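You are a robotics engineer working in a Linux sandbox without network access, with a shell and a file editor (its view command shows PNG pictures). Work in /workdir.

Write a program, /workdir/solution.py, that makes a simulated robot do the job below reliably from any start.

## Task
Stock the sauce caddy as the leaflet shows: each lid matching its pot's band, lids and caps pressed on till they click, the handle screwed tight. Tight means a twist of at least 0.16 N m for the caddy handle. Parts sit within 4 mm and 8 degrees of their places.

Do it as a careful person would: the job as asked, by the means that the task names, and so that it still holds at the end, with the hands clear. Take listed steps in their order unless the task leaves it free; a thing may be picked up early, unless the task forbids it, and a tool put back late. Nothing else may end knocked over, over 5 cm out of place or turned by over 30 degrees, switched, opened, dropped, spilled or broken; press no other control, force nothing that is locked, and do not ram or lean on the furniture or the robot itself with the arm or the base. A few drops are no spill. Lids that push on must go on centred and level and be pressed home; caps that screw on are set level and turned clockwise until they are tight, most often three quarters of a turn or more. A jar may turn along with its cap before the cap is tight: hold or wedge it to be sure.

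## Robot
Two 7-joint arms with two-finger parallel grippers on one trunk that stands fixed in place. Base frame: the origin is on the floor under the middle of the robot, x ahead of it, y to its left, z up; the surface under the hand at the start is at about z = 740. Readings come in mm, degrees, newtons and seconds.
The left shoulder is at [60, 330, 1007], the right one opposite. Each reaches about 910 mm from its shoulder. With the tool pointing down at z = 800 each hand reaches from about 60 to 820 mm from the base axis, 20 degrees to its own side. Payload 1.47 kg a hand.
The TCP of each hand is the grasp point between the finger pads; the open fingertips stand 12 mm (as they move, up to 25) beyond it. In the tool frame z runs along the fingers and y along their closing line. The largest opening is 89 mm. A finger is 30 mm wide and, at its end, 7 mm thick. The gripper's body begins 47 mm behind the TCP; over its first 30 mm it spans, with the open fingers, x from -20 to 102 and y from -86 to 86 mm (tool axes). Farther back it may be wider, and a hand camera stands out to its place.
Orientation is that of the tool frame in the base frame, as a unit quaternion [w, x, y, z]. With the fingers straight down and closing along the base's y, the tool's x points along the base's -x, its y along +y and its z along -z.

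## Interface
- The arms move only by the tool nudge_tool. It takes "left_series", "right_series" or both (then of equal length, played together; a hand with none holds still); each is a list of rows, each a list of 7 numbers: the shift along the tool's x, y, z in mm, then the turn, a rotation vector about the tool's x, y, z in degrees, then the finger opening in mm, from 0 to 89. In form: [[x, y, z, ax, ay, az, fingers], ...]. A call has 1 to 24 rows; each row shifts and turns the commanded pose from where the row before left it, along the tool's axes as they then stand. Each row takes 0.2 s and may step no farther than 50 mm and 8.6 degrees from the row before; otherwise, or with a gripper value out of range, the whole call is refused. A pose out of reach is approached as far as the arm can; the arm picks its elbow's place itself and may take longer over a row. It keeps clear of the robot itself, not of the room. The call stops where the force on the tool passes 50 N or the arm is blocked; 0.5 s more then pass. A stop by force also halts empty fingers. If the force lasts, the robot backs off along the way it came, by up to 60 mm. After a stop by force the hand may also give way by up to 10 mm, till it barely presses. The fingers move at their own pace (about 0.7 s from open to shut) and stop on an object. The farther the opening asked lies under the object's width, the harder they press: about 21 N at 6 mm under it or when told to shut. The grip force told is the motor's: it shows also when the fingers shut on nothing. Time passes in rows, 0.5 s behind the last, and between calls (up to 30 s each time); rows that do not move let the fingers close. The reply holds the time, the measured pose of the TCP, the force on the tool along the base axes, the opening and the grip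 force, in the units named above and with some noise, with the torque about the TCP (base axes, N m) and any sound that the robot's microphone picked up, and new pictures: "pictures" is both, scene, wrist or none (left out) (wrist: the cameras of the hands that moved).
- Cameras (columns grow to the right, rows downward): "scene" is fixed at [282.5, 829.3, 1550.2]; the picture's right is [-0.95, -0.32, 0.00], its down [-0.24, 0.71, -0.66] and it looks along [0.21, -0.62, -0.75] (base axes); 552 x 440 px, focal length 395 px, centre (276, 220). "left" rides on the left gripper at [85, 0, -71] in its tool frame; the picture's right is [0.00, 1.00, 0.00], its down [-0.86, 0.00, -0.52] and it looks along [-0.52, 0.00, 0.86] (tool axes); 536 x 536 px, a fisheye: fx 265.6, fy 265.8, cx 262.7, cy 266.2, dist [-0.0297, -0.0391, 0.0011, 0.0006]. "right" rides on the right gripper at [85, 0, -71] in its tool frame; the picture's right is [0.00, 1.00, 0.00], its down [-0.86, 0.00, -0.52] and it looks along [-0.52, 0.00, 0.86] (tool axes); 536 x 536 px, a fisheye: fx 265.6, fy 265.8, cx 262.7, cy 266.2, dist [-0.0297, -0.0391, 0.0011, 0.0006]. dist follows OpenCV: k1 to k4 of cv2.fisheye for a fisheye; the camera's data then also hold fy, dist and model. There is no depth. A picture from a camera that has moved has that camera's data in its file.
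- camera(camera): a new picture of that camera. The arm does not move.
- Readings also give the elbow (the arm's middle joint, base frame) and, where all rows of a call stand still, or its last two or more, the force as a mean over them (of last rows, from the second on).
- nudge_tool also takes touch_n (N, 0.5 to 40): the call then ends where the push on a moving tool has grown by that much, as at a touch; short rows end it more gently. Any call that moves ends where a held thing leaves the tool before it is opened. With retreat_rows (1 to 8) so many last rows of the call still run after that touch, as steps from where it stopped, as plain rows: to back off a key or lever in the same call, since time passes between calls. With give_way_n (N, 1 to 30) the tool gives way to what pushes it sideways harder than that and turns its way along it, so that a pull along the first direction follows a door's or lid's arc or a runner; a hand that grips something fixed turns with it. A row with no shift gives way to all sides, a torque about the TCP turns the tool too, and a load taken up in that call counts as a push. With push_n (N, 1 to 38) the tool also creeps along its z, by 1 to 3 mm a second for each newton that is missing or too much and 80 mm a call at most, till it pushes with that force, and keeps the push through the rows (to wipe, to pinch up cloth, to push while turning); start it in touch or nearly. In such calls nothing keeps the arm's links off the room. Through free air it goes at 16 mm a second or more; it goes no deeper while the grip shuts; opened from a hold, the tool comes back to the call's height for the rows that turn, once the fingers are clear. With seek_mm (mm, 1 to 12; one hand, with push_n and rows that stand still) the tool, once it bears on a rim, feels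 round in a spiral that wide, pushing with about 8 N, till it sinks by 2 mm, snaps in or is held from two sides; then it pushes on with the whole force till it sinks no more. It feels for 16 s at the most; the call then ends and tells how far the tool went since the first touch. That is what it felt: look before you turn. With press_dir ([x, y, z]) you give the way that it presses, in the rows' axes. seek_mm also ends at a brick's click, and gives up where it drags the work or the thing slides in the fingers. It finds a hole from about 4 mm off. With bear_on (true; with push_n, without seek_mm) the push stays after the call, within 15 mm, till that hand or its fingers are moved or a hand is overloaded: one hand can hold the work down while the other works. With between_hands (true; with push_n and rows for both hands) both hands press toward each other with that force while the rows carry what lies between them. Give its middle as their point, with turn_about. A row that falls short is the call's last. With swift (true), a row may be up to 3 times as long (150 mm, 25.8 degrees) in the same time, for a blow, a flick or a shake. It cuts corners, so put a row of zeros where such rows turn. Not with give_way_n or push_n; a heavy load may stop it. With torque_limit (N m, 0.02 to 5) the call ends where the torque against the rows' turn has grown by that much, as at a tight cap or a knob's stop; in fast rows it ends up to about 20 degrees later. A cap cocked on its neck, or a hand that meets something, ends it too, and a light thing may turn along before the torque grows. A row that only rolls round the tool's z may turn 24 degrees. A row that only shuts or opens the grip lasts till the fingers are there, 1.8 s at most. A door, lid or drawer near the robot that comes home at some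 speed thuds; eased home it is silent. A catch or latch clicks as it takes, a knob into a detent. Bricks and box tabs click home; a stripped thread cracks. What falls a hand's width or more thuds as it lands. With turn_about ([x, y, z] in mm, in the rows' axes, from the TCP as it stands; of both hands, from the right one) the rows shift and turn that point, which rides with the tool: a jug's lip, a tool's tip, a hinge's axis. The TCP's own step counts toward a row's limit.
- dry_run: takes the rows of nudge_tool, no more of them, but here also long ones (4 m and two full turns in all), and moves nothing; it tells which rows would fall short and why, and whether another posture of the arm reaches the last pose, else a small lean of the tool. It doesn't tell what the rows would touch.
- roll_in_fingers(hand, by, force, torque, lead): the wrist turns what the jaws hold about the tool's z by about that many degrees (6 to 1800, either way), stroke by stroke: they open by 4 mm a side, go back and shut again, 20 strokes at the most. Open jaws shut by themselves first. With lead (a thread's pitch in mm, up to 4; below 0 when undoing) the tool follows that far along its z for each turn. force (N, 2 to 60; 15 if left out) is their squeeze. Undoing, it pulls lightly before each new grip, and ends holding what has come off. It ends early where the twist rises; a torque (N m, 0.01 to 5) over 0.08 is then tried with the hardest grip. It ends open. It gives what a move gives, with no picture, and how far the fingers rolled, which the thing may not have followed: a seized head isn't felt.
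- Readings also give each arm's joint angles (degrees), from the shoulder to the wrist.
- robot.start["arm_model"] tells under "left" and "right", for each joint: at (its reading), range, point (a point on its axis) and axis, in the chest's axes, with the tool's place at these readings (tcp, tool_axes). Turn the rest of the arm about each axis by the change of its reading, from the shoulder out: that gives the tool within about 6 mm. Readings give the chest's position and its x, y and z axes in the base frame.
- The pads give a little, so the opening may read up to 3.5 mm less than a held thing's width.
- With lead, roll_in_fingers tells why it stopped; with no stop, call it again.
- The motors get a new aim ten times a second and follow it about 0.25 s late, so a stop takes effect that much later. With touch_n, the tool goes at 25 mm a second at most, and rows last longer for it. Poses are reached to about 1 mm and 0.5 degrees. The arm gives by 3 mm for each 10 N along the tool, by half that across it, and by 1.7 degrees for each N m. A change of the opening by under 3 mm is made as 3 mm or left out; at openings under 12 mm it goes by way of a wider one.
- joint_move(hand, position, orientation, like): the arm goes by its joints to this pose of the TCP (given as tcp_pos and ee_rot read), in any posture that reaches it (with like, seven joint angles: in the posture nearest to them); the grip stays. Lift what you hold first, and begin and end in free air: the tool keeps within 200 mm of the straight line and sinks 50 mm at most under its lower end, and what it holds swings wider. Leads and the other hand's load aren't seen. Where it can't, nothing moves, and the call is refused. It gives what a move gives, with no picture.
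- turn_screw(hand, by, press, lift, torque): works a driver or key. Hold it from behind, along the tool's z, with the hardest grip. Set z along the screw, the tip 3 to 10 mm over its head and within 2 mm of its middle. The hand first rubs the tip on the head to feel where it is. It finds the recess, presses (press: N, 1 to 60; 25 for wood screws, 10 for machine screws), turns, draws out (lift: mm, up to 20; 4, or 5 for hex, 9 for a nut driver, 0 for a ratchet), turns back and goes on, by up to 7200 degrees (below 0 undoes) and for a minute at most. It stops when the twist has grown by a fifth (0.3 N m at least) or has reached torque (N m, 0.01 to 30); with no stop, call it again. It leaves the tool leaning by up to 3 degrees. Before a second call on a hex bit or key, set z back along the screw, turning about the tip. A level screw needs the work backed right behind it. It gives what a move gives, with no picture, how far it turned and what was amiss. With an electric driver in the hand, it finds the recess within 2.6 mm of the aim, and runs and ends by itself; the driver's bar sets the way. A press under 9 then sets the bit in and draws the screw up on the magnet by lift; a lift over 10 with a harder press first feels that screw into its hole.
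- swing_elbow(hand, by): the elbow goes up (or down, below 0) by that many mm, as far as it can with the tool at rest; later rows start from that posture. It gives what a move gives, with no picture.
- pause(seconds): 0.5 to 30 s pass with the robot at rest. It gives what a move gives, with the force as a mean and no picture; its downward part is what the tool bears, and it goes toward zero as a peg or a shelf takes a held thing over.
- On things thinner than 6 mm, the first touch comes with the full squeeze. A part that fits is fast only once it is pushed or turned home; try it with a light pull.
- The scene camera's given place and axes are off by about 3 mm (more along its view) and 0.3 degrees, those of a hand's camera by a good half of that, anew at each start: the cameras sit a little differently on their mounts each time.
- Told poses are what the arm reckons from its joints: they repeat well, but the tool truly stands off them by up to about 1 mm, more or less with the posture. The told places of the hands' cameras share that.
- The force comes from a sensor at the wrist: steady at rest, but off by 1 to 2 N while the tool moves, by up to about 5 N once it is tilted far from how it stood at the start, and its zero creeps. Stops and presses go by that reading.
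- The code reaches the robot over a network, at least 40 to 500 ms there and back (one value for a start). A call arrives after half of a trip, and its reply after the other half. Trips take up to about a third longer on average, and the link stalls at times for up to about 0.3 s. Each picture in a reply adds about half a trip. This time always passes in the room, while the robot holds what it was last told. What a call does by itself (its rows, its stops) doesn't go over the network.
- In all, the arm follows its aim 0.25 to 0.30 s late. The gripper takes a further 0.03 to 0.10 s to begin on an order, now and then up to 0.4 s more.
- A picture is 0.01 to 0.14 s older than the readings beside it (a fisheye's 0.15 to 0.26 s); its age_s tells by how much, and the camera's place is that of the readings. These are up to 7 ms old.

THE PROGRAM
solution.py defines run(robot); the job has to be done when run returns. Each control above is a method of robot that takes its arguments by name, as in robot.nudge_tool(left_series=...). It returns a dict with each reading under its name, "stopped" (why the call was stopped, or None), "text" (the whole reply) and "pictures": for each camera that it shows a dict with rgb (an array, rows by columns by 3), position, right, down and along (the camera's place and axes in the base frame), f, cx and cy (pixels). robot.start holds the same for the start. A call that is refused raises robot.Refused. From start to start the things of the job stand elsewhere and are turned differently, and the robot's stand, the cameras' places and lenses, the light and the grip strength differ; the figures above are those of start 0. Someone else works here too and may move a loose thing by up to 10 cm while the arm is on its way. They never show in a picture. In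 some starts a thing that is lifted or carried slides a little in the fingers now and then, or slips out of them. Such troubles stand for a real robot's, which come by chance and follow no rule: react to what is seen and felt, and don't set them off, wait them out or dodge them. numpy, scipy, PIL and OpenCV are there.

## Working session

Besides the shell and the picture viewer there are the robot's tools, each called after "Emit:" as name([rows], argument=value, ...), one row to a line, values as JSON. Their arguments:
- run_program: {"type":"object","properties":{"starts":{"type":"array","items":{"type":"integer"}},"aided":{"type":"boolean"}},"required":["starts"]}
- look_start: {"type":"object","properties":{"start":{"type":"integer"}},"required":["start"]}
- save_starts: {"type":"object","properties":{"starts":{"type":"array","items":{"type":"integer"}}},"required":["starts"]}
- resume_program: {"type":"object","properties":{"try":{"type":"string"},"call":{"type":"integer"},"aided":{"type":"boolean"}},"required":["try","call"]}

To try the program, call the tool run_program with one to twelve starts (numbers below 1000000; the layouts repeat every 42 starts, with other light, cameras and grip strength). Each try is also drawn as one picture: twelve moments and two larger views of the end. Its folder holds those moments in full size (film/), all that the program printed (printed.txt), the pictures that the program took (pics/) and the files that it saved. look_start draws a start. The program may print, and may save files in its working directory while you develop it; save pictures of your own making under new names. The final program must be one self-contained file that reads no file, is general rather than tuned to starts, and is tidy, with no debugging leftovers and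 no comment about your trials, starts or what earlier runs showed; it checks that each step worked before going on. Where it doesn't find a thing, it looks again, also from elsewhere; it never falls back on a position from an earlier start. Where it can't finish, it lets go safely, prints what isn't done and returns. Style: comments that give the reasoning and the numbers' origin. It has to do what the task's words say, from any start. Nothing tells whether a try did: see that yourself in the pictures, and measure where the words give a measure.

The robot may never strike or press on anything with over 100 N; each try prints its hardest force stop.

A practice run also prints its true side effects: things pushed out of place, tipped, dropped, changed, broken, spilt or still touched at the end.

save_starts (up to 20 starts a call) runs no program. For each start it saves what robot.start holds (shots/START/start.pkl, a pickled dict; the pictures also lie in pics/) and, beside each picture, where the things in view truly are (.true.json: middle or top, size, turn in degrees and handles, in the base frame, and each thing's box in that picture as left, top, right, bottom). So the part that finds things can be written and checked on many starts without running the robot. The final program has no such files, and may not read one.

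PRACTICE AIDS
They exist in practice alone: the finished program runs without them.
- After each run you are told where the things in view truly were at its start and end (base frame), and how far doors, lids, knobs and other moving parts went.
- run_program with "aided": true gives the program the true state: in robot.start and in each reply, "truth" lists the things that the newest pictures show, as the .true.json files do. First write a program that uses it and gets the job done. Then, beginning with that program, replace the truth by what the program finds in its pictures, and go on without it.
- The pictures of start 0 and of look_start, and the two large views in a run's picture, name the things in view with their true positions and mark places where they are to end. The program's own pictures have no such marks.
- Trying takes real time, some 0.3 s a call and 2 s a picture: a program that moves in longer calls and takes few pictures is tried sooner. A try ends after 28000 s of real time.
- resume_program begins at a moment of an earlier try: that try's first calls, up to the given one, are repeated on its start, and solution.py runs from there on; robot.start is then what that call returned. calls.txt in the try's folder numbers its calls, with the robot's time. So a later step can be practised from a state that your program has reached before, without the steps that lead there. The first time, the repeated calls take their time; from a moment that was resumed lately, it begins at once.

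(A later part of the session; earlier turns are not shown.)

View /workdir/v/a.png

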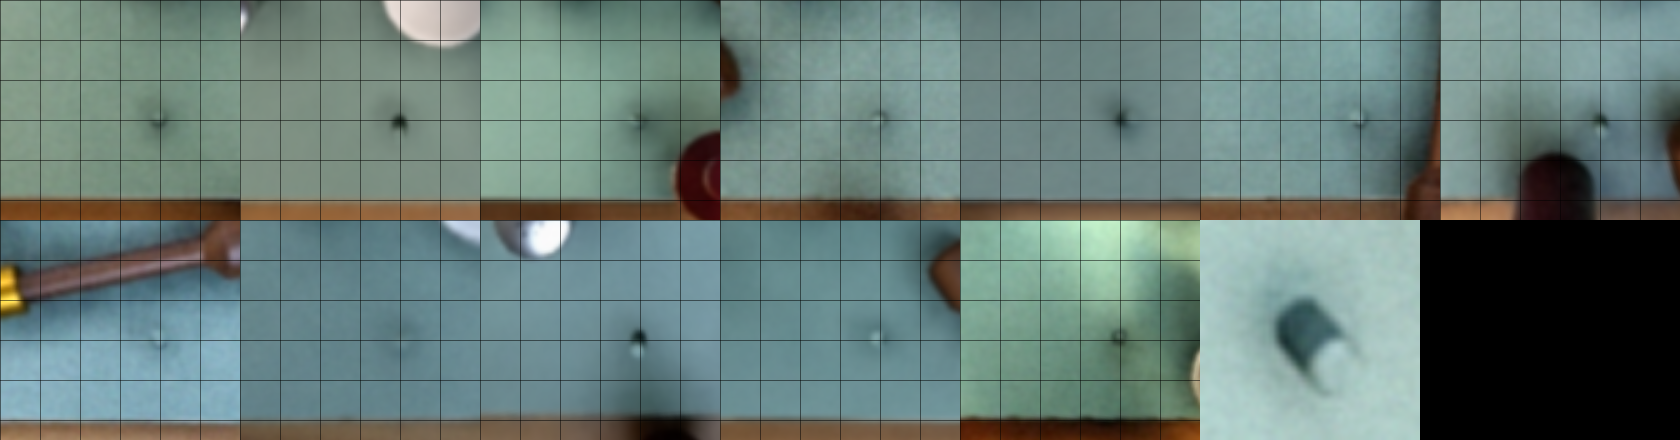

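```bash
cd /workdir && wc -l src/*.py && cat src/00_head.py src/10_shapes.py src/15_parts.py
```

```text
   65 src/00_head.py
  124 src/10_shapes.py
   35 src/15_parts.py
  160 src/20_view.py
  133 src/30_match.py
  205 src/40_scene.py
  208 src/50_arm.py
   76 src/70_job.py
 1006 total
"""Stock the sauce caddy: pots, lids, shakers, cruets, caps and the handle, in the leaflet's order.

Every part is a body of revolution, so its pose is a foot point and an axis. Parts are found by
fitting their shapes and colours to the hand cameras' pictures. A small planner picks a grip that is
in reach and clear of the neighbours; a part that lies on its side, or that only the other arm can
take to its hole, is first set down on a free spot. Units: mm, degrees and newtons, in the base frame.
"""
from collections import namedtuple

import cv2
import numpy as np
from scipy.ndimage import gaussian_filter, percentile_filter
from scipy.optimize import least_squares, linear_sum_assignment
from scipy.spatial.transform import Rotation

# ---------------------------------------------------------------- geometry

UP = np.array([0.0, 0.0, 1.0])
DOWN = np.diag([-1.0, 1.0, -1.0])  # tool axes with the fingers down and the camera toward the robot


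def unit(v):
    v = np.asarray(v, float)
    return v / np.maximum(np.linalg.norm(v, axis=-1, keepdims=True), 1e-9)


def norm(v):
    return np.linalg.norm(v, axis=-1)


def turn(axis, degrees):
    """Rotation matrix (or a stack of them) about a unit axis."""
    return Rotation.from_rotvec(np.radians(np.asarray(degrees, float))[..., None] * axis).as_matrix()


def turn_vector(matrix):
    return np.degrees(Rotation.from_matrix(matrix).as_rotvec())


def angle(a, b):
    return np.degrees(np.arccos(np.clip(np.sum(unit(a) * unit(b), -1), -1, 1)))


def level(degrees):
    """Horizontal unit vector(s) with this heading."""
    a = np.radians(degrees)
    return np.stack([np.cos(a), np.sin(a), 0 * a], -1)


def heading(v):
    return np.degrees(np.arctan2(v[..., 1], v[..., 0]))


def across(axis):
    """Two unit vectors square to the axis and to each other."""
    other = np.where(np.abs(axis[..., 2:]) < 0.7, UP, [0.0, 1.0, 0.0])
    first = unit(np.cross(other, axis))
    return first, np.cross(axis, first)


def swing(a, b):
    """The smallest rotation that takes direction a to direction b."""
    pivot = np.cross(a, b)
    return turn(unit(pivot) if norm(pivot) > 1e-6 else across(a)[0], angle(a, b))

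# ---------------------------------------------------------------- the parts

TABLE, MAT, PLATE, HOLE_FLOOR, STUD_TOP = 740.0, 750.0, 762.0, 748.0, 780.0  # heights of the surfaces
CLEAR = -1  # a skin whose colour tells nothing: glass, mirror steel, or the background

# For each edge point: its pose's index, its place, the edge's direction, a direction across the edge,
# the mm of edge that it stands for, and the skins behind and ahead of it in that direction.
Edges = namedtuple("Edges", "pose points along over length behind ahead")


class Shape:
    """A body of revolution. Its outline runs from the middle of the underside to the middle of the
    top, as (height, radius, skin of the stretch that follows); a skin indexes the part's colours."""

    def __init__(self, *outline):
        self.nodes = np.array([node[:2] for node in outline], float)
        self.skins = np.array([node[2] for node in outline[:-1]])
        self.height, self.radius = self.nodes.max(0)
        self.size = np.hypot(self.height / 2, self.radius)
        self.runs = np.diff(self.nodes, axis=0)
        normals = unit(self.runs)[:, ::-1] * [-1, 1]
        spots, flanks, rings = [], [], []
        for i, (start, run, skin) in enumerate(zip(self.nodes, self.runs, self.skins)):
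            count = int(np.ceil(norm(run) / 6))
            for z, r in start + np.outer((np.arange(count) + 0.5) / count, run):
                around = int(np.clip(r * 0.6, 5, 14))
                if skin != CLEAR and normals[i, 1] >= 0:
                    spots += [(z, r, *normals[i], 2 * np.pi * (k + 0.5) / around,
                               2 * np.pi * r / around * norm(run) / count, skin) for k in range(around)]
                if normals[i, 1] > 0.3:
                    flanks += [(z, r, *normals[i], side, norm(run) / count, skin) for side in (-1, 1)]
            if i:
                around = int(np.clip(start[1] * 1.4, 16, 36))
                convex = self.runs[i - 1, 1] * run[0] - self.runs[i - 1, 0] * run[1] > 0
                rings += [(*start, *normals[i - 1], *normals[i], 2 * np.pi * (k + 0.5) / around,
                           2 * np.pi * start[1] / around, self.skins[i - 1], skin, convex) for k in range(around)]
        self.spots, self.flanks, self.rings = (np.array(table).T for table in (spots, flanks, rings))
        rising = np.flatnonzero(self.runs[:, 0] > 0)
        self.wall = self.nodes[rising[0]:rising[-1] + 2]  # the outline without its hollows

    def radius_at(self, z):
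        return np.interp(z, *self.wall.T)

    def distance(self, points, foot, axis):
        """How far points lie outside the body (below 0: inside)."""
        z = (points - foot) @ axis
        r = np.sqrt(np.maximum(np.sum((points - foot) ** 2, -1) - z * z, 0))
        gap = np.full(z.shape, np.inf)
        for (z0, r0), (z1, r1) in zip(self.wall[:-1], self.wall[1:]):
            if z1 > z0:
                side, end = r - np.interp(z, (z0, z1), (r0, r1)), np.maximum(z0 - z, z - z1)
                inside = np.maximum(side, np.maximum(-z, z - self.height))
                gap = np.minimum(gap, np.where(end > 0, np.hypot(np.maximum(side, 0), end), inside))
        return gap

    def shell(self, foot, axis):
        """Points all over the outside, for one pose or a stack of them."""
        heights = np.arange(0, self.height, 12)
        z, r = np.concatenate([self.wall, np.stack([heights, self.radius_at(heights)], 1)]).repeat(12, 0).T
        a = np.arange(len(z)) * np.pi / 6
        frame = np.stack([*across(axis), axis], -2)
        return foot[..., None, :] + np.stack([r * np.cos(a), r * np.sin(a), z], 1) @ frame

    @staticmethod
    def _facing(feet, axes, eye):
        """Frames whose x points from each axis toward the eye, and the eye's place in them."""
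        up = np.sum((eye - feet) * axes, 1, keepdims=True)
        out = eye - feet - up * axes + 1e-4 * across(axes)[0]
        return np.stack([unit(out), np.cross(axes, unit(out)), axes], 1), up, norm(out)[:, None]

    def surface(self, feet, axes, eye):
        """Spots on the coloured skins, the area that each shows to the eye, and their skins."""
        frames, up, out = self._facing(feet, axes, eye)
        z, r, nz, nr, a, area, skin = self.spots
        shown = area * np.maximum(nr * (out * np.cos(a) - r) + nz * (up - z), 0) / np.hypot(up - z, out)
        return feet[:, None] + np.stack([r * np.cos(a), r * np.sin(a), z], 1) @ frames, shown, skin.astype(int)

    def edges(self, feet, axes, eye, exact=False):
        """Points on the silhouette, the sharp corners and the borders between skins, as the eye sees each pose."""
        frames, up, out = self._facing(feet, axes, eye)
        z, r, nz, nr, side, length, skin = self.flanks
        graze = (nr * r - nz * (up - z)) / (nr * out)
        flank = (np.abs(graze) < 1, z, r, side * np.arccos(np.clip(graze, -1, 1)), nz, nr, length, skin, CLEAR, True)
        z, r, nz0, nr0, nz1, nr1, a, length, skin0, skin1, convex = self.rings
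        seen0, seen1 = (nr * (out * np.cos(a) - r) + nz * (up - z) > 0 for nz, nr in ((nz0, nr0), (nz1, nr1)))
        rim = (seen0 != seen1) & (convex > 0)
        border = seen0 & seen1 & ((skin0 != skin1) | (nz0 * nz1 + nr0 * nr1 < 0.5))
        nz, nr = nz0 + nz1, nr0 + nr1
        ring = (rim | border, z, r, a, np.where(rim, nz, nr), np.where(rim, nr, -nz), length,
                np.where(seen0, skin0, skin1), np.where(rim, CLEAR, skin1), False)
        flank, ring = ([column[table[0]] for column in np.broadcast_arrays(*table[1:], np.arange(len(feet))[:, None])]
                       for table in (flank, ring))
        z, r, a, dz, dr, length, behind, ahead, on_flank, pose = (np.concatenate(pair) for pair in zip(flank, ring))
        cos, sin = np.cos(a), np.sin(a)
        local, over = np.stack([r * cos, r * sin, z], 1), np.stack([dr * cos, dr * sin, dz], 1)
        along = np.where(on_flank, [-dz * cos, -dz * sin, dr], [-sin, cos, 0 * a]).T
        if exact:
            length = length * ~self._hidden(local, np.hstack([out, 0 * out, up])[pose])
        points, along, over = (np.stack([local, along, over], 1) @ frames[pose]).transpose(1, 0, 2)
        return Edges(pose, feet[pose] + points, along, over, length, behind.astype(int), ahead.astype(int))

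    def _hidden(self, points, eye):
        """Whether the body hides points on itself: the way to the eye crosses one of its cones."""
        way = unit(eye - points)
        path = points[..., None, :] + way[..., None, :] * np.geomspace(1.5, 160, 24)[:, None]
        path = np.stack([path[..., 2], norm(path[..., :2]) + 0.3], -1)

        def left_of(a, run, b):
            return run[..., 0] * (b - a)[..., 1] - run[..., 1] * (b - a)[..., 0] > 0

        a, b = path[..., :-1, :], path[..., 1:, :]
        return np.any([(left_of(n, run, a) != left_of(n, run, b)) & (left_of(a, b - a, n) != left_of(a, b - a, n + run))
                       for n, run in zip(self.nodes, self.runs)], axis=(0, -1))


# Outlines fitted to close pictures of the parts. Skins: a pot's glass, band and contents; a lid's
# outside; a cap's outside and inside; a shaker's body and dome; the handle's wood and brass.
POT = Shape((0, 0, 0), (0, 21, 0), (2.5, 22.5, 0), (20.8, 24.4, 1), (33.1, 24.5, 0), (45.8, 23.6, CLEAR), (39.4, 23.3, 2), (39.4, 0))
LID = Shape((0, 0, 0), (0, 27.9, 0), (11, 28, 0), (11, 0))
SHAKER = Shape((0, 0, 0), (0, 15.3, 0), (50.6, 15.7, CLEAR), (60.5, 15.7, 1), (64.4, 12, 1), (66.3, 6, 1), (66.3, 0))
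CRUET = Shape((0, 0, 0), (0, 19.6, 0), (62, 19.6, 0), (79.5, 8.6, 0), (94, 8.6, 0), (94, 0))
CAP = Shape((15, 0, 1), (15, 10.3, 1), (0, 10.3, 0), (0, 13.1, 0), (17.8, 13.3, 0), (17.8, 0))
HANDLE = Shape((0, 0, 1), (0, 11.2, 1), (19.8, 11.2, 1), (19.8, 7, 0), (107.6, 7, 0), (116.5, 15.4, 0), (135.2, 15.4, 0),
               (138.4, 13.4, 0), (138.4, 0))
class Part:
    """A loose part: what it looks like, where it belongs and where it was last seen."""

    def __init__(self, name, shape, colours, place, base=None):
        self.name, self.shape, self.colours = name, shape, colours
        self.place = np.array([*place, 0.0])  # in the caddy's frame, whose x runs along its long side
        self.base = base  # the pot or cruet that a lid or cap goes on
        self.foot, self.axis = None, UP
        self.done = False

    @property
    def middle(self):
        return self.foot + self.axis * self.shape.height / 2


def parts_in_order():
    """The leaflet's steps and its plan of the caddy. Colours are medians taken from pictures."""
    pots, lids, cruets, caps = [], [], [], []
    for name, place, glass, band, contents, lid in (
            ("carrot", (-111, -72), (139, 88, 68), (160, 80, 35), (178, 81, 28), (188, 95, 34)),
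            ("celery", (-37, -72), (95, 112, 76), (42, 85, 45), (104, 134, 63), (43, 104, 53)),
            ("onion", (37, -72), (125, 125, 120), (130, 131, 134), (156, 152, 143), (185, 186, 189)),
            ("garlic", (111, -72), (131, 120, 82), (150, 130, 38), (159, 141, 83), (195, 165, 36)),
            ("tomato", (-111, 2), (112, 60, 63), (120, 32, 30), (145, 35, 34), (152, 29, 29)),
            ("walnut", (111, 2), (79, 64, 55), (67, 50, 38), (95, 65, 42), (92, 62, 46))):
        pots.append(Part(name + " pot", POT, (glass, band, contents), place))
        lids.append(Part(name + " lid", LID, (lid,), place, pots[-1]))
    steel = (115, 115, 119)
    shakers = [Part("salt shaker", SHAKER, ((125, 128, 125), steel), (-45, 74)),
               Part("pepper shaker", SHAKER, ((23, 27, 26), steel), (45, 74))]
    for name, place, glass, cap in (("oil", (-111, 74), (130, 110, 26), (175, 135, 55)),
                                    ("vinegar", (111, 74), (47, 23, 27), (32, 33, 35))):
        cruets.append(Part(name + " cruet", CRUET, (glass,), place))
        caps.append(Part(name + " cap", CAP, (cap, 0.3 * np.array(cap) + 4), place, cruets[-1]))
    return pots + lids + shakers + cruets + caps + [Part("handle", HANDLE, ((68, 47, 38), (125, 92, 28)), (0, 2))]
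```

```bash
cd /workdir && cat src/20_view.py src/30_match.py
```

```text
# ---------------------------------------------------------------- pictures

WOOD, TEAL = (122, 89, 60), (90, 109, 106)  # the colours of table and mats; all others are given in that light
PAPER = (190, 178, 168)


def tip_depth(opening):
    """How far the fingertips stand beyond the TCP: they swing on links 55 mm long."""
    return np.sqrt(55.0 ** 2 - (opening / 2 - 9) ** 2) - 29.9


def finger_boxes(opening):
    """The fingers as boxes (low corner, high corner) in the tool frame: pad, rib, joint and link."""
    tip, boxes = tip_depth(opening), []
    for half_width, thickness, begin, end in ((15, 7, 0, 42), (10, 14, 14, 45), (18, 22, 42, 62), (18, 42, 52, 75)):
        for inner in (opening / 2, -opening / 2 - thickness):
            boxes.append(((-half_width, inner, tip - end), (half_width, inner + thickness, tip - begin)))
    return boxes


def box_points(low, high, spacing):
    """Points on the faces of a box."""
    ticks = [np.linspace(a, b, int(np.ceil((b - a) / spacing)) + 1) for a, b in zip(low, high)]
    grid = np.stack(np.meshgrid(*ticks), -1).reshape(-1, 3)
    return grid[np.any(np.isclose(grid, low) | np.isclose(grid, high), 1)]


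def sample(image, pixels):
    """An image's values between its pixels; 0 outside it."""
    count = pixels.size // 2
    flat = np.zeros((count // 512 + 1, 512, 2), np.float32)  # remap takes no very long rows
    flat.reshape(-1, 2)[:count] = pixels.reshape(-1, 2)
    values = cv2.remap(image, flat, None, cv2.INTER_LINEAR).reshape(-1, *image.shape[2:])
    return values[:count].reshape(pixels.shape[:-1] + image.shape[2:])


def tone(rgb):
    """A colour as two opponent values that do not change with the light, and its log brightness."""
    red, green, blue = np.moveaxis(np.asarray(rgb, np.float32), -1, 0)
    mean = (red + green + blue) / 3
    return np.stack([0.707 * (red - green) / mean, 0.408 * (red + green - 2 * blue) / mean, np.log(mean)], -1)


def contrast(rise, brightness):
    """The strength of a step in colour. Shadows and grain change only the brightness, so that counts half."""
    return norm(rise - 0.5 * rise.mean(-1, keepdims=True)) / (brightness + 25)


class View:
    """A hand camera's picture with its geometry."""

    PLACE = np.array([85.0, 0.0, -70.5])  # the camera's nominal place and axes in the tool frame
    AXES = np.array([[0.0, 1.0, 0.0], [-0.856, 0.0, -0.517], [-0.517, 0.0, 0.856]])

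    def __init__(self, picture, tcp, opening, mount):
        self.picture, self.tcp = picture, np.array(tcp)
        self.tool = np.array([picture[name] for name in ("right", "down", "along")]).T @ self.AXES
        self.remount(mount)
        self.image = cv2.GaussianBlur(picture["rgb"].astype(np.float32), (0, 0), 0.7)
        # What shows the room: the fisheye's circle, less the gripper's body and the fingers.
        free = cv2.circle(np.zeros(self.image.shape[:2], np.uint8), (round(picture["cx"]), round(picture["cy"])), 260, 1, -1)
        free[420:] = 0
        for box in finger_boxes(opening):
            corners = self.project(self.tcp + box_points(*box, 15) @ self.tool.T)
            cv2.fillConvexPoly(free, cv2.convexHull(np.round(corners).astype(np.int32)), 0)
        self.free = cv2.erode(free, np.ones((5, 5), np.uint8)).astype(np.float32)
        self.tones = self._balance()
        self.common = self._commonness()
        self.lines, self.grain = self._structure()

    def _balance(self):
        """Each pixel's tone under even white light. Wood and mats fill most of every picture, so
        they tell the camera's colour cast and how the light falls."""
        rgb = self.image + 8  # keeps the grain in the darkest places from looking like colour
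        off = np.log(rgb[::4, ::4]) - np.log([WOOD, TEAL])[:, None, None]
        lit, cast = off.mean(3), np.zeros(3)
        off -= lit[..., None]
        for width in (0.12, 0.08, 0.06):
            weight = np.exp(-0.5 * (norm(off - cast) / width) ** 2) * self.free[::4, ::4]
            cast = np.tensordot(weight, off, 3) / (weight.sum() + 10)
        lit, weight = (weight * lit).sum(0), weight.sum(0)
        overall = lit.sum() / (weight.sum() + 1)
        light = (cv2.GaussianBlur(lit, (0, 0), 8) + 0.02 * overall) / (cv2.GaussianBlur(weight, (0, 0), 8) + 0.02)
        return tone(rgb / np.exp(cast) / np.exp(cv2.resize(light, rgb.shape[1::-1]))[..., None])

    def _commonness(self):
        """How often each pixel's tone occurs in this picture, as a density."""
        cell = np.array([0.04, 0.04, 0.15])
        index = tuple(np.moveaxis(np.clip((self.tones - [-1, -0.8, 2]) / cell, 0, [71, 63, 31]).astype(int), -1, 0))
        shape = (72, 64, 32)
        counts = np.bincount(np.ravel_multi_index(index, shape).ravel(), self.free.ravel(), np.prod(shape))
        return (gaussian_filter(counts.reshape(shape), 0.6) / (counts.sum() * cell.prod())).astype(np.float32)[index]

    def _structure(self):
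        """From the structure tensor: each pixel's edge as (cos, sin) of twice its normal's angle, scaled
        by how well it stands out, sharp and blurred; and how grainy the picture is there, 0 to 1."""
        scale = 4 * (cv2.GaussianBlur(self.image.mean(2), (0, 0), 2)[..., None] + 25)
        dx, dy = (cv2.Sobel(self.image - 0.5 * self.image.mean(2, keepdims=True), -1, *order) / scale for order in ((1, 0), (0, 1)))
        tensor = np.dstack([np.sum(dx * dx - dy * dy, 2), np.sum(2 * dx * dy, 2), np.sum(dx * dx + dy * dy, 2)])
        wide = cv2.GaussianBlur(tensor, (0, 0), 2)
        lines = tensor[..., :2] / (0.6 * tensor[..., 2:] + wide[..., 2:] + 0.06 ** 2)
        grain = wide[..., 2] - norm(wide[..., :2])
        return np.dstack([lines, 1.6 * cv2.GaussianBlur(lines, (0, 0), 2.5)]), grain / (grain + 0.15 * wide[..., 2] + 0.04 ** 2)

    def likeness(self, rgb):
        """For each pixel, the chance that it shows this colour rather than anything else."""
        mean = tone(rgb)
        depth = norm(mean[:2])
        cos, sin = unit(mean[:2] + 1e-4).astype(np.float32)
        x, y, bright = np.moveaxis(self.tones - mean, -1, 0)
        # The hue holds well, sheen washes a colour out, and the sides of a thing are darker than its top.
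        spread = np.float32([0.035 + 0.05 * depth, 0.04 + 0.25 * depth, 0.33])
        bright = np.maximum(bright, 0.65 * bright)
        far = ((y * cos - x * sin) / spread[0]) ** 2 + ((x * cos + y * sin) / spread[1]) ** 2 + (bright / spread[2]) ** 2
        density = 0.07 / spread.prod() / np.square(np.square(1 + far / 5))  # Student's t, for highlights
        return density / (density + 2 * self.common + 0.3)

    def remount(self, mount):
        """Places the camera, given how it sits off its nominal mount (shift and turn, tool frame)."""
        self.eye = self.tcp + self.tool @ (self.PLACE + mount[:3])
        self.axes = self.AXES @ Rotation.from_rotvec(np.radians(mount[3:])).as_matrix() @ self.tool.T

    def project(self, points):
        lens, k = self.picture, self.picture["dist"]
        x, y, z = np.moveaxis((points - self.eye) @ self.axes.T, -1, 0)
        off = np.sqrt(x * x + y * y) + 1e-9
        a = np.minimum(np.arctan2(off, z), 1.3)  # the lens model folds back beyond the picture's edge
        a2 = a * a
        scale = a * (1 + a2 * (k[0] + a2 * (k[1] + a2 * (k[2] + a2 * k[3])))) / off
        return np.stack([lens["cx"] + lens["f"] * scale * x, lens["cy"] + lens["fy"] * scale * y], -1)

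    def free_of(self, parts):
        """The free pixels that these parts do not cover."""
        free = self.free.copy()
        for part in parts:
            outline = self.project(part.shape.shell(part.foot, part.axis))
            cv2.fillConvexPoly(free, cv2.convexHull(np.round(outline).astype(np.int32)), 0)
        return free

    def trace(self, points, along, over):
        """Edge points in the picture, their unit normals there, and the pixels that 1 mm of edge takes."""
        pixels = self.project(points)
        normals = (self.project(points + along) - pixels)[..., ::-1] * [1, -1]
        flip = np.sign(np.sum(np.cross(along, points - self.eye) * over, -1))
        return pixels, unit(normals) * flip[..., None], norm(normals)

    def seek_edges(self, pixels, normals, reach, free, brighter=False):
        """The sharpest step in colour near each expected edge point, and a weight for it.
        `brighter` marks the points where only a step from dark to bright counts."""
        steps = np.arange(-reach - 1, reach + 1.01, 0.25)
        line = pixels[:, None] + steps[:, None] * normals[:, None]
        colours = sample(self.image, line)
        rise = colours[:, 8:] - colours[:, :-8]
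        sharp = contrast(rise, colours.mean((1, 2))[:, None]) * np.where(brighter, np.sign(rise.mean(2)).T, 1).T
        sharp = cv2.GaussianBlur(sharp, (7, 1), 1.5)
        peaks = (sharp[:, 1:-1] >= sharp[:, :-2]) & (sharp[:, 1:-1] > sharp[:, 2:])
        steps = steps[5:-5]
        merit = peaks * sharp[:, 1:-1] * np.exp(-0.5 * (steps / reach) ** 2)
        weight = np.clip((merit.max(1) - 0.03) / 0.12, 0, 1) * (sample(free, line).min(1) > 0.9)
        return pixels + steps[merit.argmax(1), None] * normals, weight
# ---------------------------------------------------------------- finding a part

Sighting = namedtuple("Sighting", "score foot axis")


class Matcher:
    """Fits one part to a few views. A ground, where one is given, is a function that tells the height
    of what lies under some points; the part is then taken to rest on it."""

    def __init__(self, part, views, others=()):
        self.shape, self.views, self.layers = part.shape, views, []
        self.random = np.random.default_rng(0)
        for view in views:
            free = view.free_of(other for other in others if norm(other.middle - view.eye) < norm(part.middle - view.eye))
            layers = np.dstack([view.likeness(rgb) for rgb in part.colours] + [free])
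            if self.shape is POT:  # only the chopped contents are grainy, which tells a pot from its lid
                layers[..., 2] *= 0.4 + 0.8 * view.grain
            else:
                layers[..., 0] *= 1.1 - 0.8 * view.grain
            self.layers.append((layers, free))

    def score(self, feet, axes, blur=0.0):
        """0 to 1 for each pose: a third each for the right colours inside its outline, for their
        ending at the outline, and for edges that run along it. Blur (0 to 1) forgives a few pixels."""
        sums = np.zeros((4, len(feet)))
        for view, (layers, _) in zip(self.views, self.layers):
            near = 1 / norm(feet + axes * self.shape.height / 2 - view.eye) ** 2
            points, area, skins = self.shape.surface(feet, axes, view.eye)
            seen = sample(layers, view.project(points))
            sums[0] += near * np.sum(area * seen[..., -1] * seen[:, np.arange(len(skins)), skins], 1)
            sums[1] += near * np.sum(area * (0.1 + 0.9 * seen[..., -1]), 1)
            edges = self.shape.edges(feet, axes, view.eye)
            pixels, normals, scale = view.trace(edges.points, edges.along, edges.over)
            behind, ahead = (sample(layers, pixels + side * (1.5 + 2 * blur) * normals) for side in (-1, 1))
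            rows, (cos, sin) = np.arange(len(pixels)), normals.T
            change = ((behind - ahead)[rows, edges.behind] * (edges.behind != CLEAR)
                      + (ahead - behind)[rows, edges.ahead] * (edges.ahead != CLEAR))
            line = np.sum(sample(view.lines, pixels).reshape(-1, 2, 2).T * np.array([cos * cos - sin * sin, 2 * cos * sin])[:, None], 0)
            value = np.minimum(change, 1) + [1 - blur, blur] @ line * np.where(edges.behind == edges.ahead, 1.6, 1)
            length = edges.length * scale * norm(edges.points - view.eye)
            free = behind[:, -1] * ahead[:, -1]
            sums[2] += near * np.bincount(edges.pose, length * free * value, len(feet))
            sums[3] += near * np.bincount(edges.pose, length * (0.1 + 0.9 * free), len(feet))
        return (sums[0] / (sums[1] + 1e-9) + sums[2] / (sums[3] + 1e-9)) / 3

    def climb(self, middles, axes, ground=None, keep=5, shift=(5, 5, 5), lean=15, rounds=9):
        """Random ascent in shrinking steps (mm, degrees) from the best few of the given poses.
        Returns where each ended, the best first."""
        half = self.shape.height / 2

        def judge(middles, axes, blur):
            feet = middles - axes * half
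            if ground:
                shell = self.shape.shell(feet, axes)
                feet[:, 2] += (ground(shell) - shell[..., 2]).max(1)
            return self.score(feet, axes, blur), feet + axes * half

        scores, middles = judge(middles, axes, 1)
        chosen = []
        for i in np.argsort(-scores):
            if len(chosen) < keep and all(norm(middles[i] - middles[j]) > 3 * shift[0] or angle(axes[i], axes[j]) > 40
                                          for j in chosen):
                chosen.append(i)
        middles, axes, brood = middles[chosen], axes[chosen], 24
        for size in np.geomspace(1, 0.12, rounds):
            noise = self.random.normal(size=(2, len(chosen), brood, 3)) * size
            noise[:, :, 0] = 0
            noise[1, :, :brood // 3] = 0
            axes = unit(axes[:, None] + np.radians(lean) * noise[1]).reshape(-1, 3)
            scores, middles = judge((middles[:, None] + noise[0] * shift).reshape(-1, 3), axes, size)
            best = scores.reshape(-1, brood).argmax(1) + brood * np.arange(len(chosen))
            scores, middles, axes = scores[best], middles[best], axes[best]
        return [Sighting(scores[i], middles[i] - axes[i] * half, axes[i]) for i in np.argsort(-scores)]

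    def blobs(self, grid, likely):
        """Points of a level grid where the views show a patch of one of the part's colours."""
        total, weights = 0, 1e-14
        for view, (layers, _) in zip(self.views, self.layers):
            seen = sample(layers, view.project(grid))
            weight = seen[..., -1:] / norm(grid - view.eye)[..., None] ** 4
            total, weights = total + weight * seen[..., :-1], weights + weight
        spots, width = [], 0.5 * self.shape.radius / norm(grid[1, 0] - grid[0, 0])
        for patch in np.moveaxis(total / weights, -1, 0)[::-1]:
            blob = (gaussian_filter(patch, width) - 0.8 * gaussian_filter(patch, 2.5 * width)) * likely(grid)
            peaks = (blob == cv2.dilate(blob, np.ones((13, 13), np.uint8))) & (blob > 0.25 * blob.max())
            spots += [spot for spot in grid[peaks][np.argsort(-blob[peaks])[:5]]
                      if all(norm(spot - other) > 15 for other in spots)]
        return spots

    def poses_at(self, spot):
        """Middles and axes of the ways in which the part could stand, lean or lie at a spot."""
        slim = self.shape.height > 4 * self.shape.radius
        lying = level(np.arange(0, 360, 12 if slim else 30))
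        axes = np.concatenate([[UP] * 3, lying, unit(lying[::2] + UP)])
        along = np.linspace(-0.42, 0.42, 5 if slim else 3) * self.shape.height
        middles = spot + along[:, None, None] * axes + self.random.normal(size=(len(along), len(axes), 3)) * 2
        return middles.reshape(-1, 3), np.tile(axes, (len(along), 1))

    def polish(self, foot, axis, shift=(5, 5, 2), lean=5):
        """Least squares on the edges, to a fraction of a pixel; shift and lean tell how far the pose may be off."""
        start, sideways, change = (foot, axis), np.array(across(axis)), np.zeros(5)
        prior = np.diag(1 / np.array([*shift, lean, lean]) ** 2)
        half = self.shape.height / 2
        for reach in (3, 2.5, 2, 2):
            rows = []
            for view, (_, free) in zip(self.views, self.layers):
                edges = self.shape.edges(foot[None], axis[None], view.eye, exact=True)
                pixels, normals, scale = view.trace(edges.points, edges.along, edges.over)
                found, weight = view.seek_edges(pixels, normals, reach, free)
                arms = edges.points - foot - axis * half
                moves = [*np.eye(3), *(np.cross(np.radians(np.cross(axis, way)), arms) for way in sideways)]
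                ends = [view.project(edges.points + move) for move in moves] + [found]
                rows.append([np.sum((end - pixels) * normals, 1) for end in ends]
                            + [weight * np.minimum(1, edges.length * scale / 4)])
            *slopes, miss, weight = np.concatenate(rows, 1)
            slopes, step = np.array(slopes), np.zeros(5)
            for _ in range(6):
                trust = weight / (1 + ((miss - step @ slopes) / (reach / 3)) ** 2)
                step = np.linalg.solve(slopes * trust @ slopes.T + prior, slopes * trust @ miss - prior @ change)
            change += step
            axis = unit(start[1] + np.radians(change[3:]) @ sideways)
            foot = start[0] + change[:3] + (start[1] - axis) * half
        return Sighting(self.score(foot[None], axis[None])[0], foot, axis)


def plane_grid(low, high, height, cell):
    x, y = np.meshgrid(np.arange(low[0], high[0], cell), np.arange(low[1], high[1], cell), indexing="ij")
    return np.stack([x, y, np.full(x.shape, height)], -1)


def nearest_views(views, point, count):
    """The views that show a point from closest by."""
    return sorted(views, key=lambda view: norm(view.eye - point) + 1000 * (sample(view.free, view.project(point)) < 1))[:count]
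```

```bash
cd /workdir && cat src/40_scene.py
```

```text
# ---------------------------------------------------------------- the table and what stands on it


class Slab:
    """A box: a mat, the caddy's plate or the leaflet."""

    def __init__(self, middle, axes, half):
        self.middle, self.axes, self.half = np.array(middle, float), axes, np.array(half, float)

    def local(self, points):
        return (points - self.middle) @ self.axes

    def world(self, points):
        return self.middle + np.asarray(points, float) @ self.axes.T

    def distance(self, points):
        out = np.abs(self.local(points)) - self.half
        return norm(np.maximum(out, 0)) + np.minimum(out.max(-1), 0)

    def covers(self, points, margin=0.0):
        return np.all(np.abs(self.local(points)[..., :2]) < self.half[:2] + margin, -1)


def caddy_at(x, y, yaw):
    return Slab((x, y, (TABLE + PLATE) / 2), turn(UP, yaw), (150, 108, (PLATE - TABLE) / 2))


def mat_at(x, y, yaw):
    return Slab((x, y, (TABLE + MAT) / 2), turn(UP, yaw), (160, 125, (MAT - TABLE) / 2))


def leaflet_at(x, y, yaw):
    """The leaflet, from the middle of its lower edge: 310 by 405 mm, leaning back by 31 degrees."""
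    axes = turn(UP, yaw) @ turn(level(90), 31 - 90)
    return Slab(np.array([x, y, TABLE + 5]) + 155 * axes[:, 0], axes, (155, 203, 4))


def overhead(views, images, grid):
    """The views' images blended on a grid of points; the nearest camera counts most."""
    weights = [sample(view.free, view.project(grid)) / (norm(grid - view.eye) / 300) ** 6 for view in views]
    total = sum(weight * sample(image, view.project(grid)) for view, image, weight in zip(views, images, weights))
    return (total / (sum(weights) + 1e-4)).astype(np.float32)


def find_board(views, board_at, guess, rgb):
    """Fits a mat or the leaflet, starting far and wide around a guess (x, y, yaw). Sun and shade shift
    their colours, but all along its rim such a board is less red than the wood beside it."""
    redness = [cv2.GaussianBlur(view.tones[..., 0], (0, 0), 1) for view in views]
    half = board_at(*guess).half * [1, 1, 0]
    rim = np.array([point for t in np.linspace(-0.9, 0.9, 12) for side in (-1, 1) for point in ((t, side, 0), (side, t, 0))])
    random, best = np.random.default_rng(0), np.array(guess, float)
    for size in np.geomspace(1, 0.02, 14):
        poses = np.vstack([best, best + random.normal(size=(120, 3)) * [60, 60, 12] * size])
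        probes = rim * half + np.array([-1, 1])[:, None, None] * np.trunc(rim) * (1.5 + 60 * size)
        points = np.array([board_at(*pose).world(probes) for pose in poses])
        total, weights = 0, 1e-3
        for view, image in zip(views, redness):
            pixels = view.project(points)
            inside, outside = sample(image, pixels).transpose(1, 0, 2)
            weight = sample(view.free, pixels).min(1) / (norm(points[:, 0] - view.eye) / 300) ** 4
            total += weight * np.tanh((outside - inside) / 0.25) * (np.abs(inside - tone(rgb)[0] - 0.02) < 0.13)
            weights += weight
        scores = np.mean(total / weights, 1)
        best = poses[scores.argmax()]
    return board_at(*best) if scores.max() > 0.08 else None


class Scene:
    """What is known of the things on the table."""

    def __init__(self):
        self.parts = parts_in_order()
        self.holes = [part for part in self.parts if part.shape in (POT, SHAKER, CRUET)]
        self.caddy, self.leaflet, self.mats = None, None, []

    def others(self, *left_out):
        return [part for part in self.parts if part.foot is not None and part not in left_out]

    def ground(self, points):
        """The height of table, mat or caddy under the points. Their edges are known to about 2 mm."""
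        height = np.full(points.shape[:-1], TABLE)
        for mat in self.mats:
            height[mat.covers(points, -1)] = MAT
        inside = self.caddy.covers(points, -1)
        local = self.caddy.local(points[inside])[:, :2]
        in_hole = np.any([norm(local - part.place[:2]) < part.shape.radius + 4 for part in self.holes], 0)
        height[inside] = np.where(in_hole, HOLE_FLOOR, PLATE)
        return height

    def search_caddy(self, views):
        """Tries every place and turn of the caddy's pattern: dark holes, or the parts that fill them."""
        cell, low, high = 4, (100, -400), (950, 550)
        brightness, marks = None, []
        for part in self.holes:
            top = ([part] + [other for other in self.parts if other.base is part and other.done])[-1]
            if part.done:
                grid = plane_grid(low, high, top.foot[2] + 0.85 * top.shape.height, cell)
                mark = overhead(views, [view.likeness(top.colours[top.shape.skins[-1]]) for view in views], grid)
            else:
                if brightness is None:
                    brightness = overhead(views, [view.tones[..., 2] for view in views], plane_grid(low, high, PLATE, cell))
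                mark = -brightness
            radius = part.shape.radius / cell
            ring = np.abs(np.hypot(*np.mgrid[-10:11, -10:11]) - radius - 2) < 0.7
            mark = gaussian_filter(mark, 0.4 * radius) - percentile_filter(mark, 75, footprint=ring)
            marks.append(np.clip(mark, 0, 0.6))
        trials = []
        for yaw in np.arange(0, 360, 2):
            total = sum(np.roll(mark, -np.round(turn(UP, yaw) @ part.place / cell)[:2].astype(int), (0, 1))
                        for part, mark in zip(self.holes, marks))
            trials.append((total.max(), *(low + cell * np.array(np.unravel_index(total.argmax(), total.shape))), yaw))
        _, x, y, yaw = max(trials)
        # Half a turn changes little but the size of two holes, so the edges have to decide.
        return max((self.fit_caddy(views, caddy_at(x, y, yaw + flip)) for flip in (0, 180)), key=lambda fit: fit[0])

    def _caddy_edges(self):
        """The rims of the empty holes and of the plate, in the caddy's frame."""
        rays, top = level(np.arange(0, 360, 10)), UP * (PLATE - TABLE) / 2
        points = [part.place + top + (part.shape.radius + 0.5) * rays for part in self.holes if not part.done]
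        outward = [rays] * len(points)
        on_hole = len(points) * len(rays)
        for way, reach, half in zip(level(np.arange(0, 360, 90)), (150, 108) * 2, (108, 150) * 2):
            points.append(top + reach * way + np.outer(np.arange(8 - half, half - 7, 8), np.cross(UP, way)))
            outward.append(np.tile(way, (len(points[-1]), 1)))
        points, outward = np.concatenate(points), np.concatenate(outward)
        return points, outward, np.arange(len(points)) < on_hole

    def fit_caddy(self, views, caddy, mount=None):
        """Fits the caddy's edges, and with them the camera's mount where one is given. Returns the
        share of the edges in view that agree, the caddy and the mount."""
        points, outward, on_hole = self._caddy_edges()
        start = np.array([*caddy.middle[:2], heading(caddy.axes[:, 0]), *(() if mount is None else mount)])
        spread = np.array([20, 20, 3, 2, 2, 2, 0.3, 0.3, 0.3])[:len(start)]
        frees = [view.free_of(self.others()) for view in views]

        def misses(state, edges):
            if mount is not None:
                for view in views:
                    view.remount(state[3:])
            world = caddy_at(*state[:3]).world(points)
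            return np.array([np.sum((view.project(world) - found) * normals, 1) for view, (normals, found) in zip(views, edges)])

        state, counts = start, np.where(on_hole, 1, 0.3)  # the plate's rim is wood on wood, and less sure
        for reach in (8, 5, 3, 2):
            caddy, edges, weights, visible = caddy_at(*state[:3]), [], [], []
            for view, free in zip(views, frees):
                over = outward @ caddy.axes.T
                pixels, normals, _ = view.trace(caddy.world(points), np.cross(UP, over), over)
                found, weight = view.seek_edges(pixels, normals, reach, free, on_hole)
                edges.append((normals, found))
                weights.append(weight * counts)
                visible.append(sample(free, pixels) * counts)
            state = least_squares(lambda x: np.append(3 * misses(x, edges) * weights, (x - start) / spread),
                                  state, loss="cauchy", f_scale=reach / 2, max_nfev=12).x
        agree = np.sum((np.abs(misses(state, edges)) < 1) * (np.array(weights) > 0) * counts) / (np.sum(visible) + 3)
        return agree, caddy_at(*state[:3]), state[3:]

    def candidates(self, part, views, low, high):
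        """The best fit of a part at each patch of its colours in a rectangle."""
        found = []
        for spot in Matcher(part, views).blobs(plane_grid(low, high, MAT + min(part.shape.radius, 0.8 * part.shape.height), 3),
                                               self._likely):
            matcher = Matcher(part, nearest_views(views, spot, 3))
            found.append(matcher.climb(*matcher.poses_at(spot), self.ground, keep=3)[0])
        return sorted(found, key=lambda sighting: -sighting.score)

    def identify(self, parts, views, low, high, refuted=()):
        """Gives each of these parts one of its candidates, so that no two share a thing and the scores
        add up best. `refuted` lists (part, middle) pairs that a closer look has ruled out."""
        things, scores = [], {}
        for row, part in enumerate(parts):
            for sighting in self.candidates(part, views, low, high):
                middle = sighting.foot + sighting.axis * part.shape.height / 2
                if any(part is other and norm(middle - place) < 20 for other, place in refuted) or any(
                        other.shape.distance(middle, other.foot, other.axis) < 0 for other in self.others(*parts)):
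                    continue
                column = next((i for i, thing in enumerate(things) if norm((thing - middle)[:2]) < 22), len(things))
                if column == len(things):
                    things.append(middle)
                scores.setdefault((row, column), sighting)
        table = np.zeros((len(parts), len(things) + len(parts)))
        for key, sighting in scores.items():
            table[key] = sighting.score
        for part, key in zip(parts, zip(*linear_sum_assignment(table, maximize=True))):
            part.foot, part.axis = scores[key][1:] if key in scores else (None, UP)

    def _likely(self, points):
        """How readily a patch of colour counts as a part: the leaflet's print does not, and the
        caddy's holes look much like the dark parts."""
        local = self.leaflet.local(points)
        behind_leaflet = (local[..., 2] < 0) & (np.abs(local[..., 1]) < self.leaflet.half[1])
        return np.where(behind_leaflet, 0, np.where(self.ground(points) == HOLE_FLOOR, 0.3, 1))

    def clearance(self, points, *left_out):
        """For each of a stack of point sets: its least distance from the surfaces, and from the things on them."""
        surfaces = points[..., 2] - TABLE
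        for slab in self.mats + [self.caddy]:
            surfaces = np.minimum(surfaces, slab.distance(points))
        local = self.leaflet.local(points)  # its prop fills the room behind it; 8 mm for the error of the fit
        behind = np.stack([local[..., 0] - self.leaflet.half[0], np.abs(local[..., 1]) - self.leaflet.half[1] - 10, local[..., 2]])
        things = behind.max(0) - 8
        for part in self.others(*left_out):
            near = np.sum((points - part.middle) ** 2, -1) < (part.shape.size + 30) ** 2
            things[near] = np.minimum(things[near], part.shape.distance(points[near], part.foot, part.axis))
        return surfaces.min(-1), things.min(-1)
```

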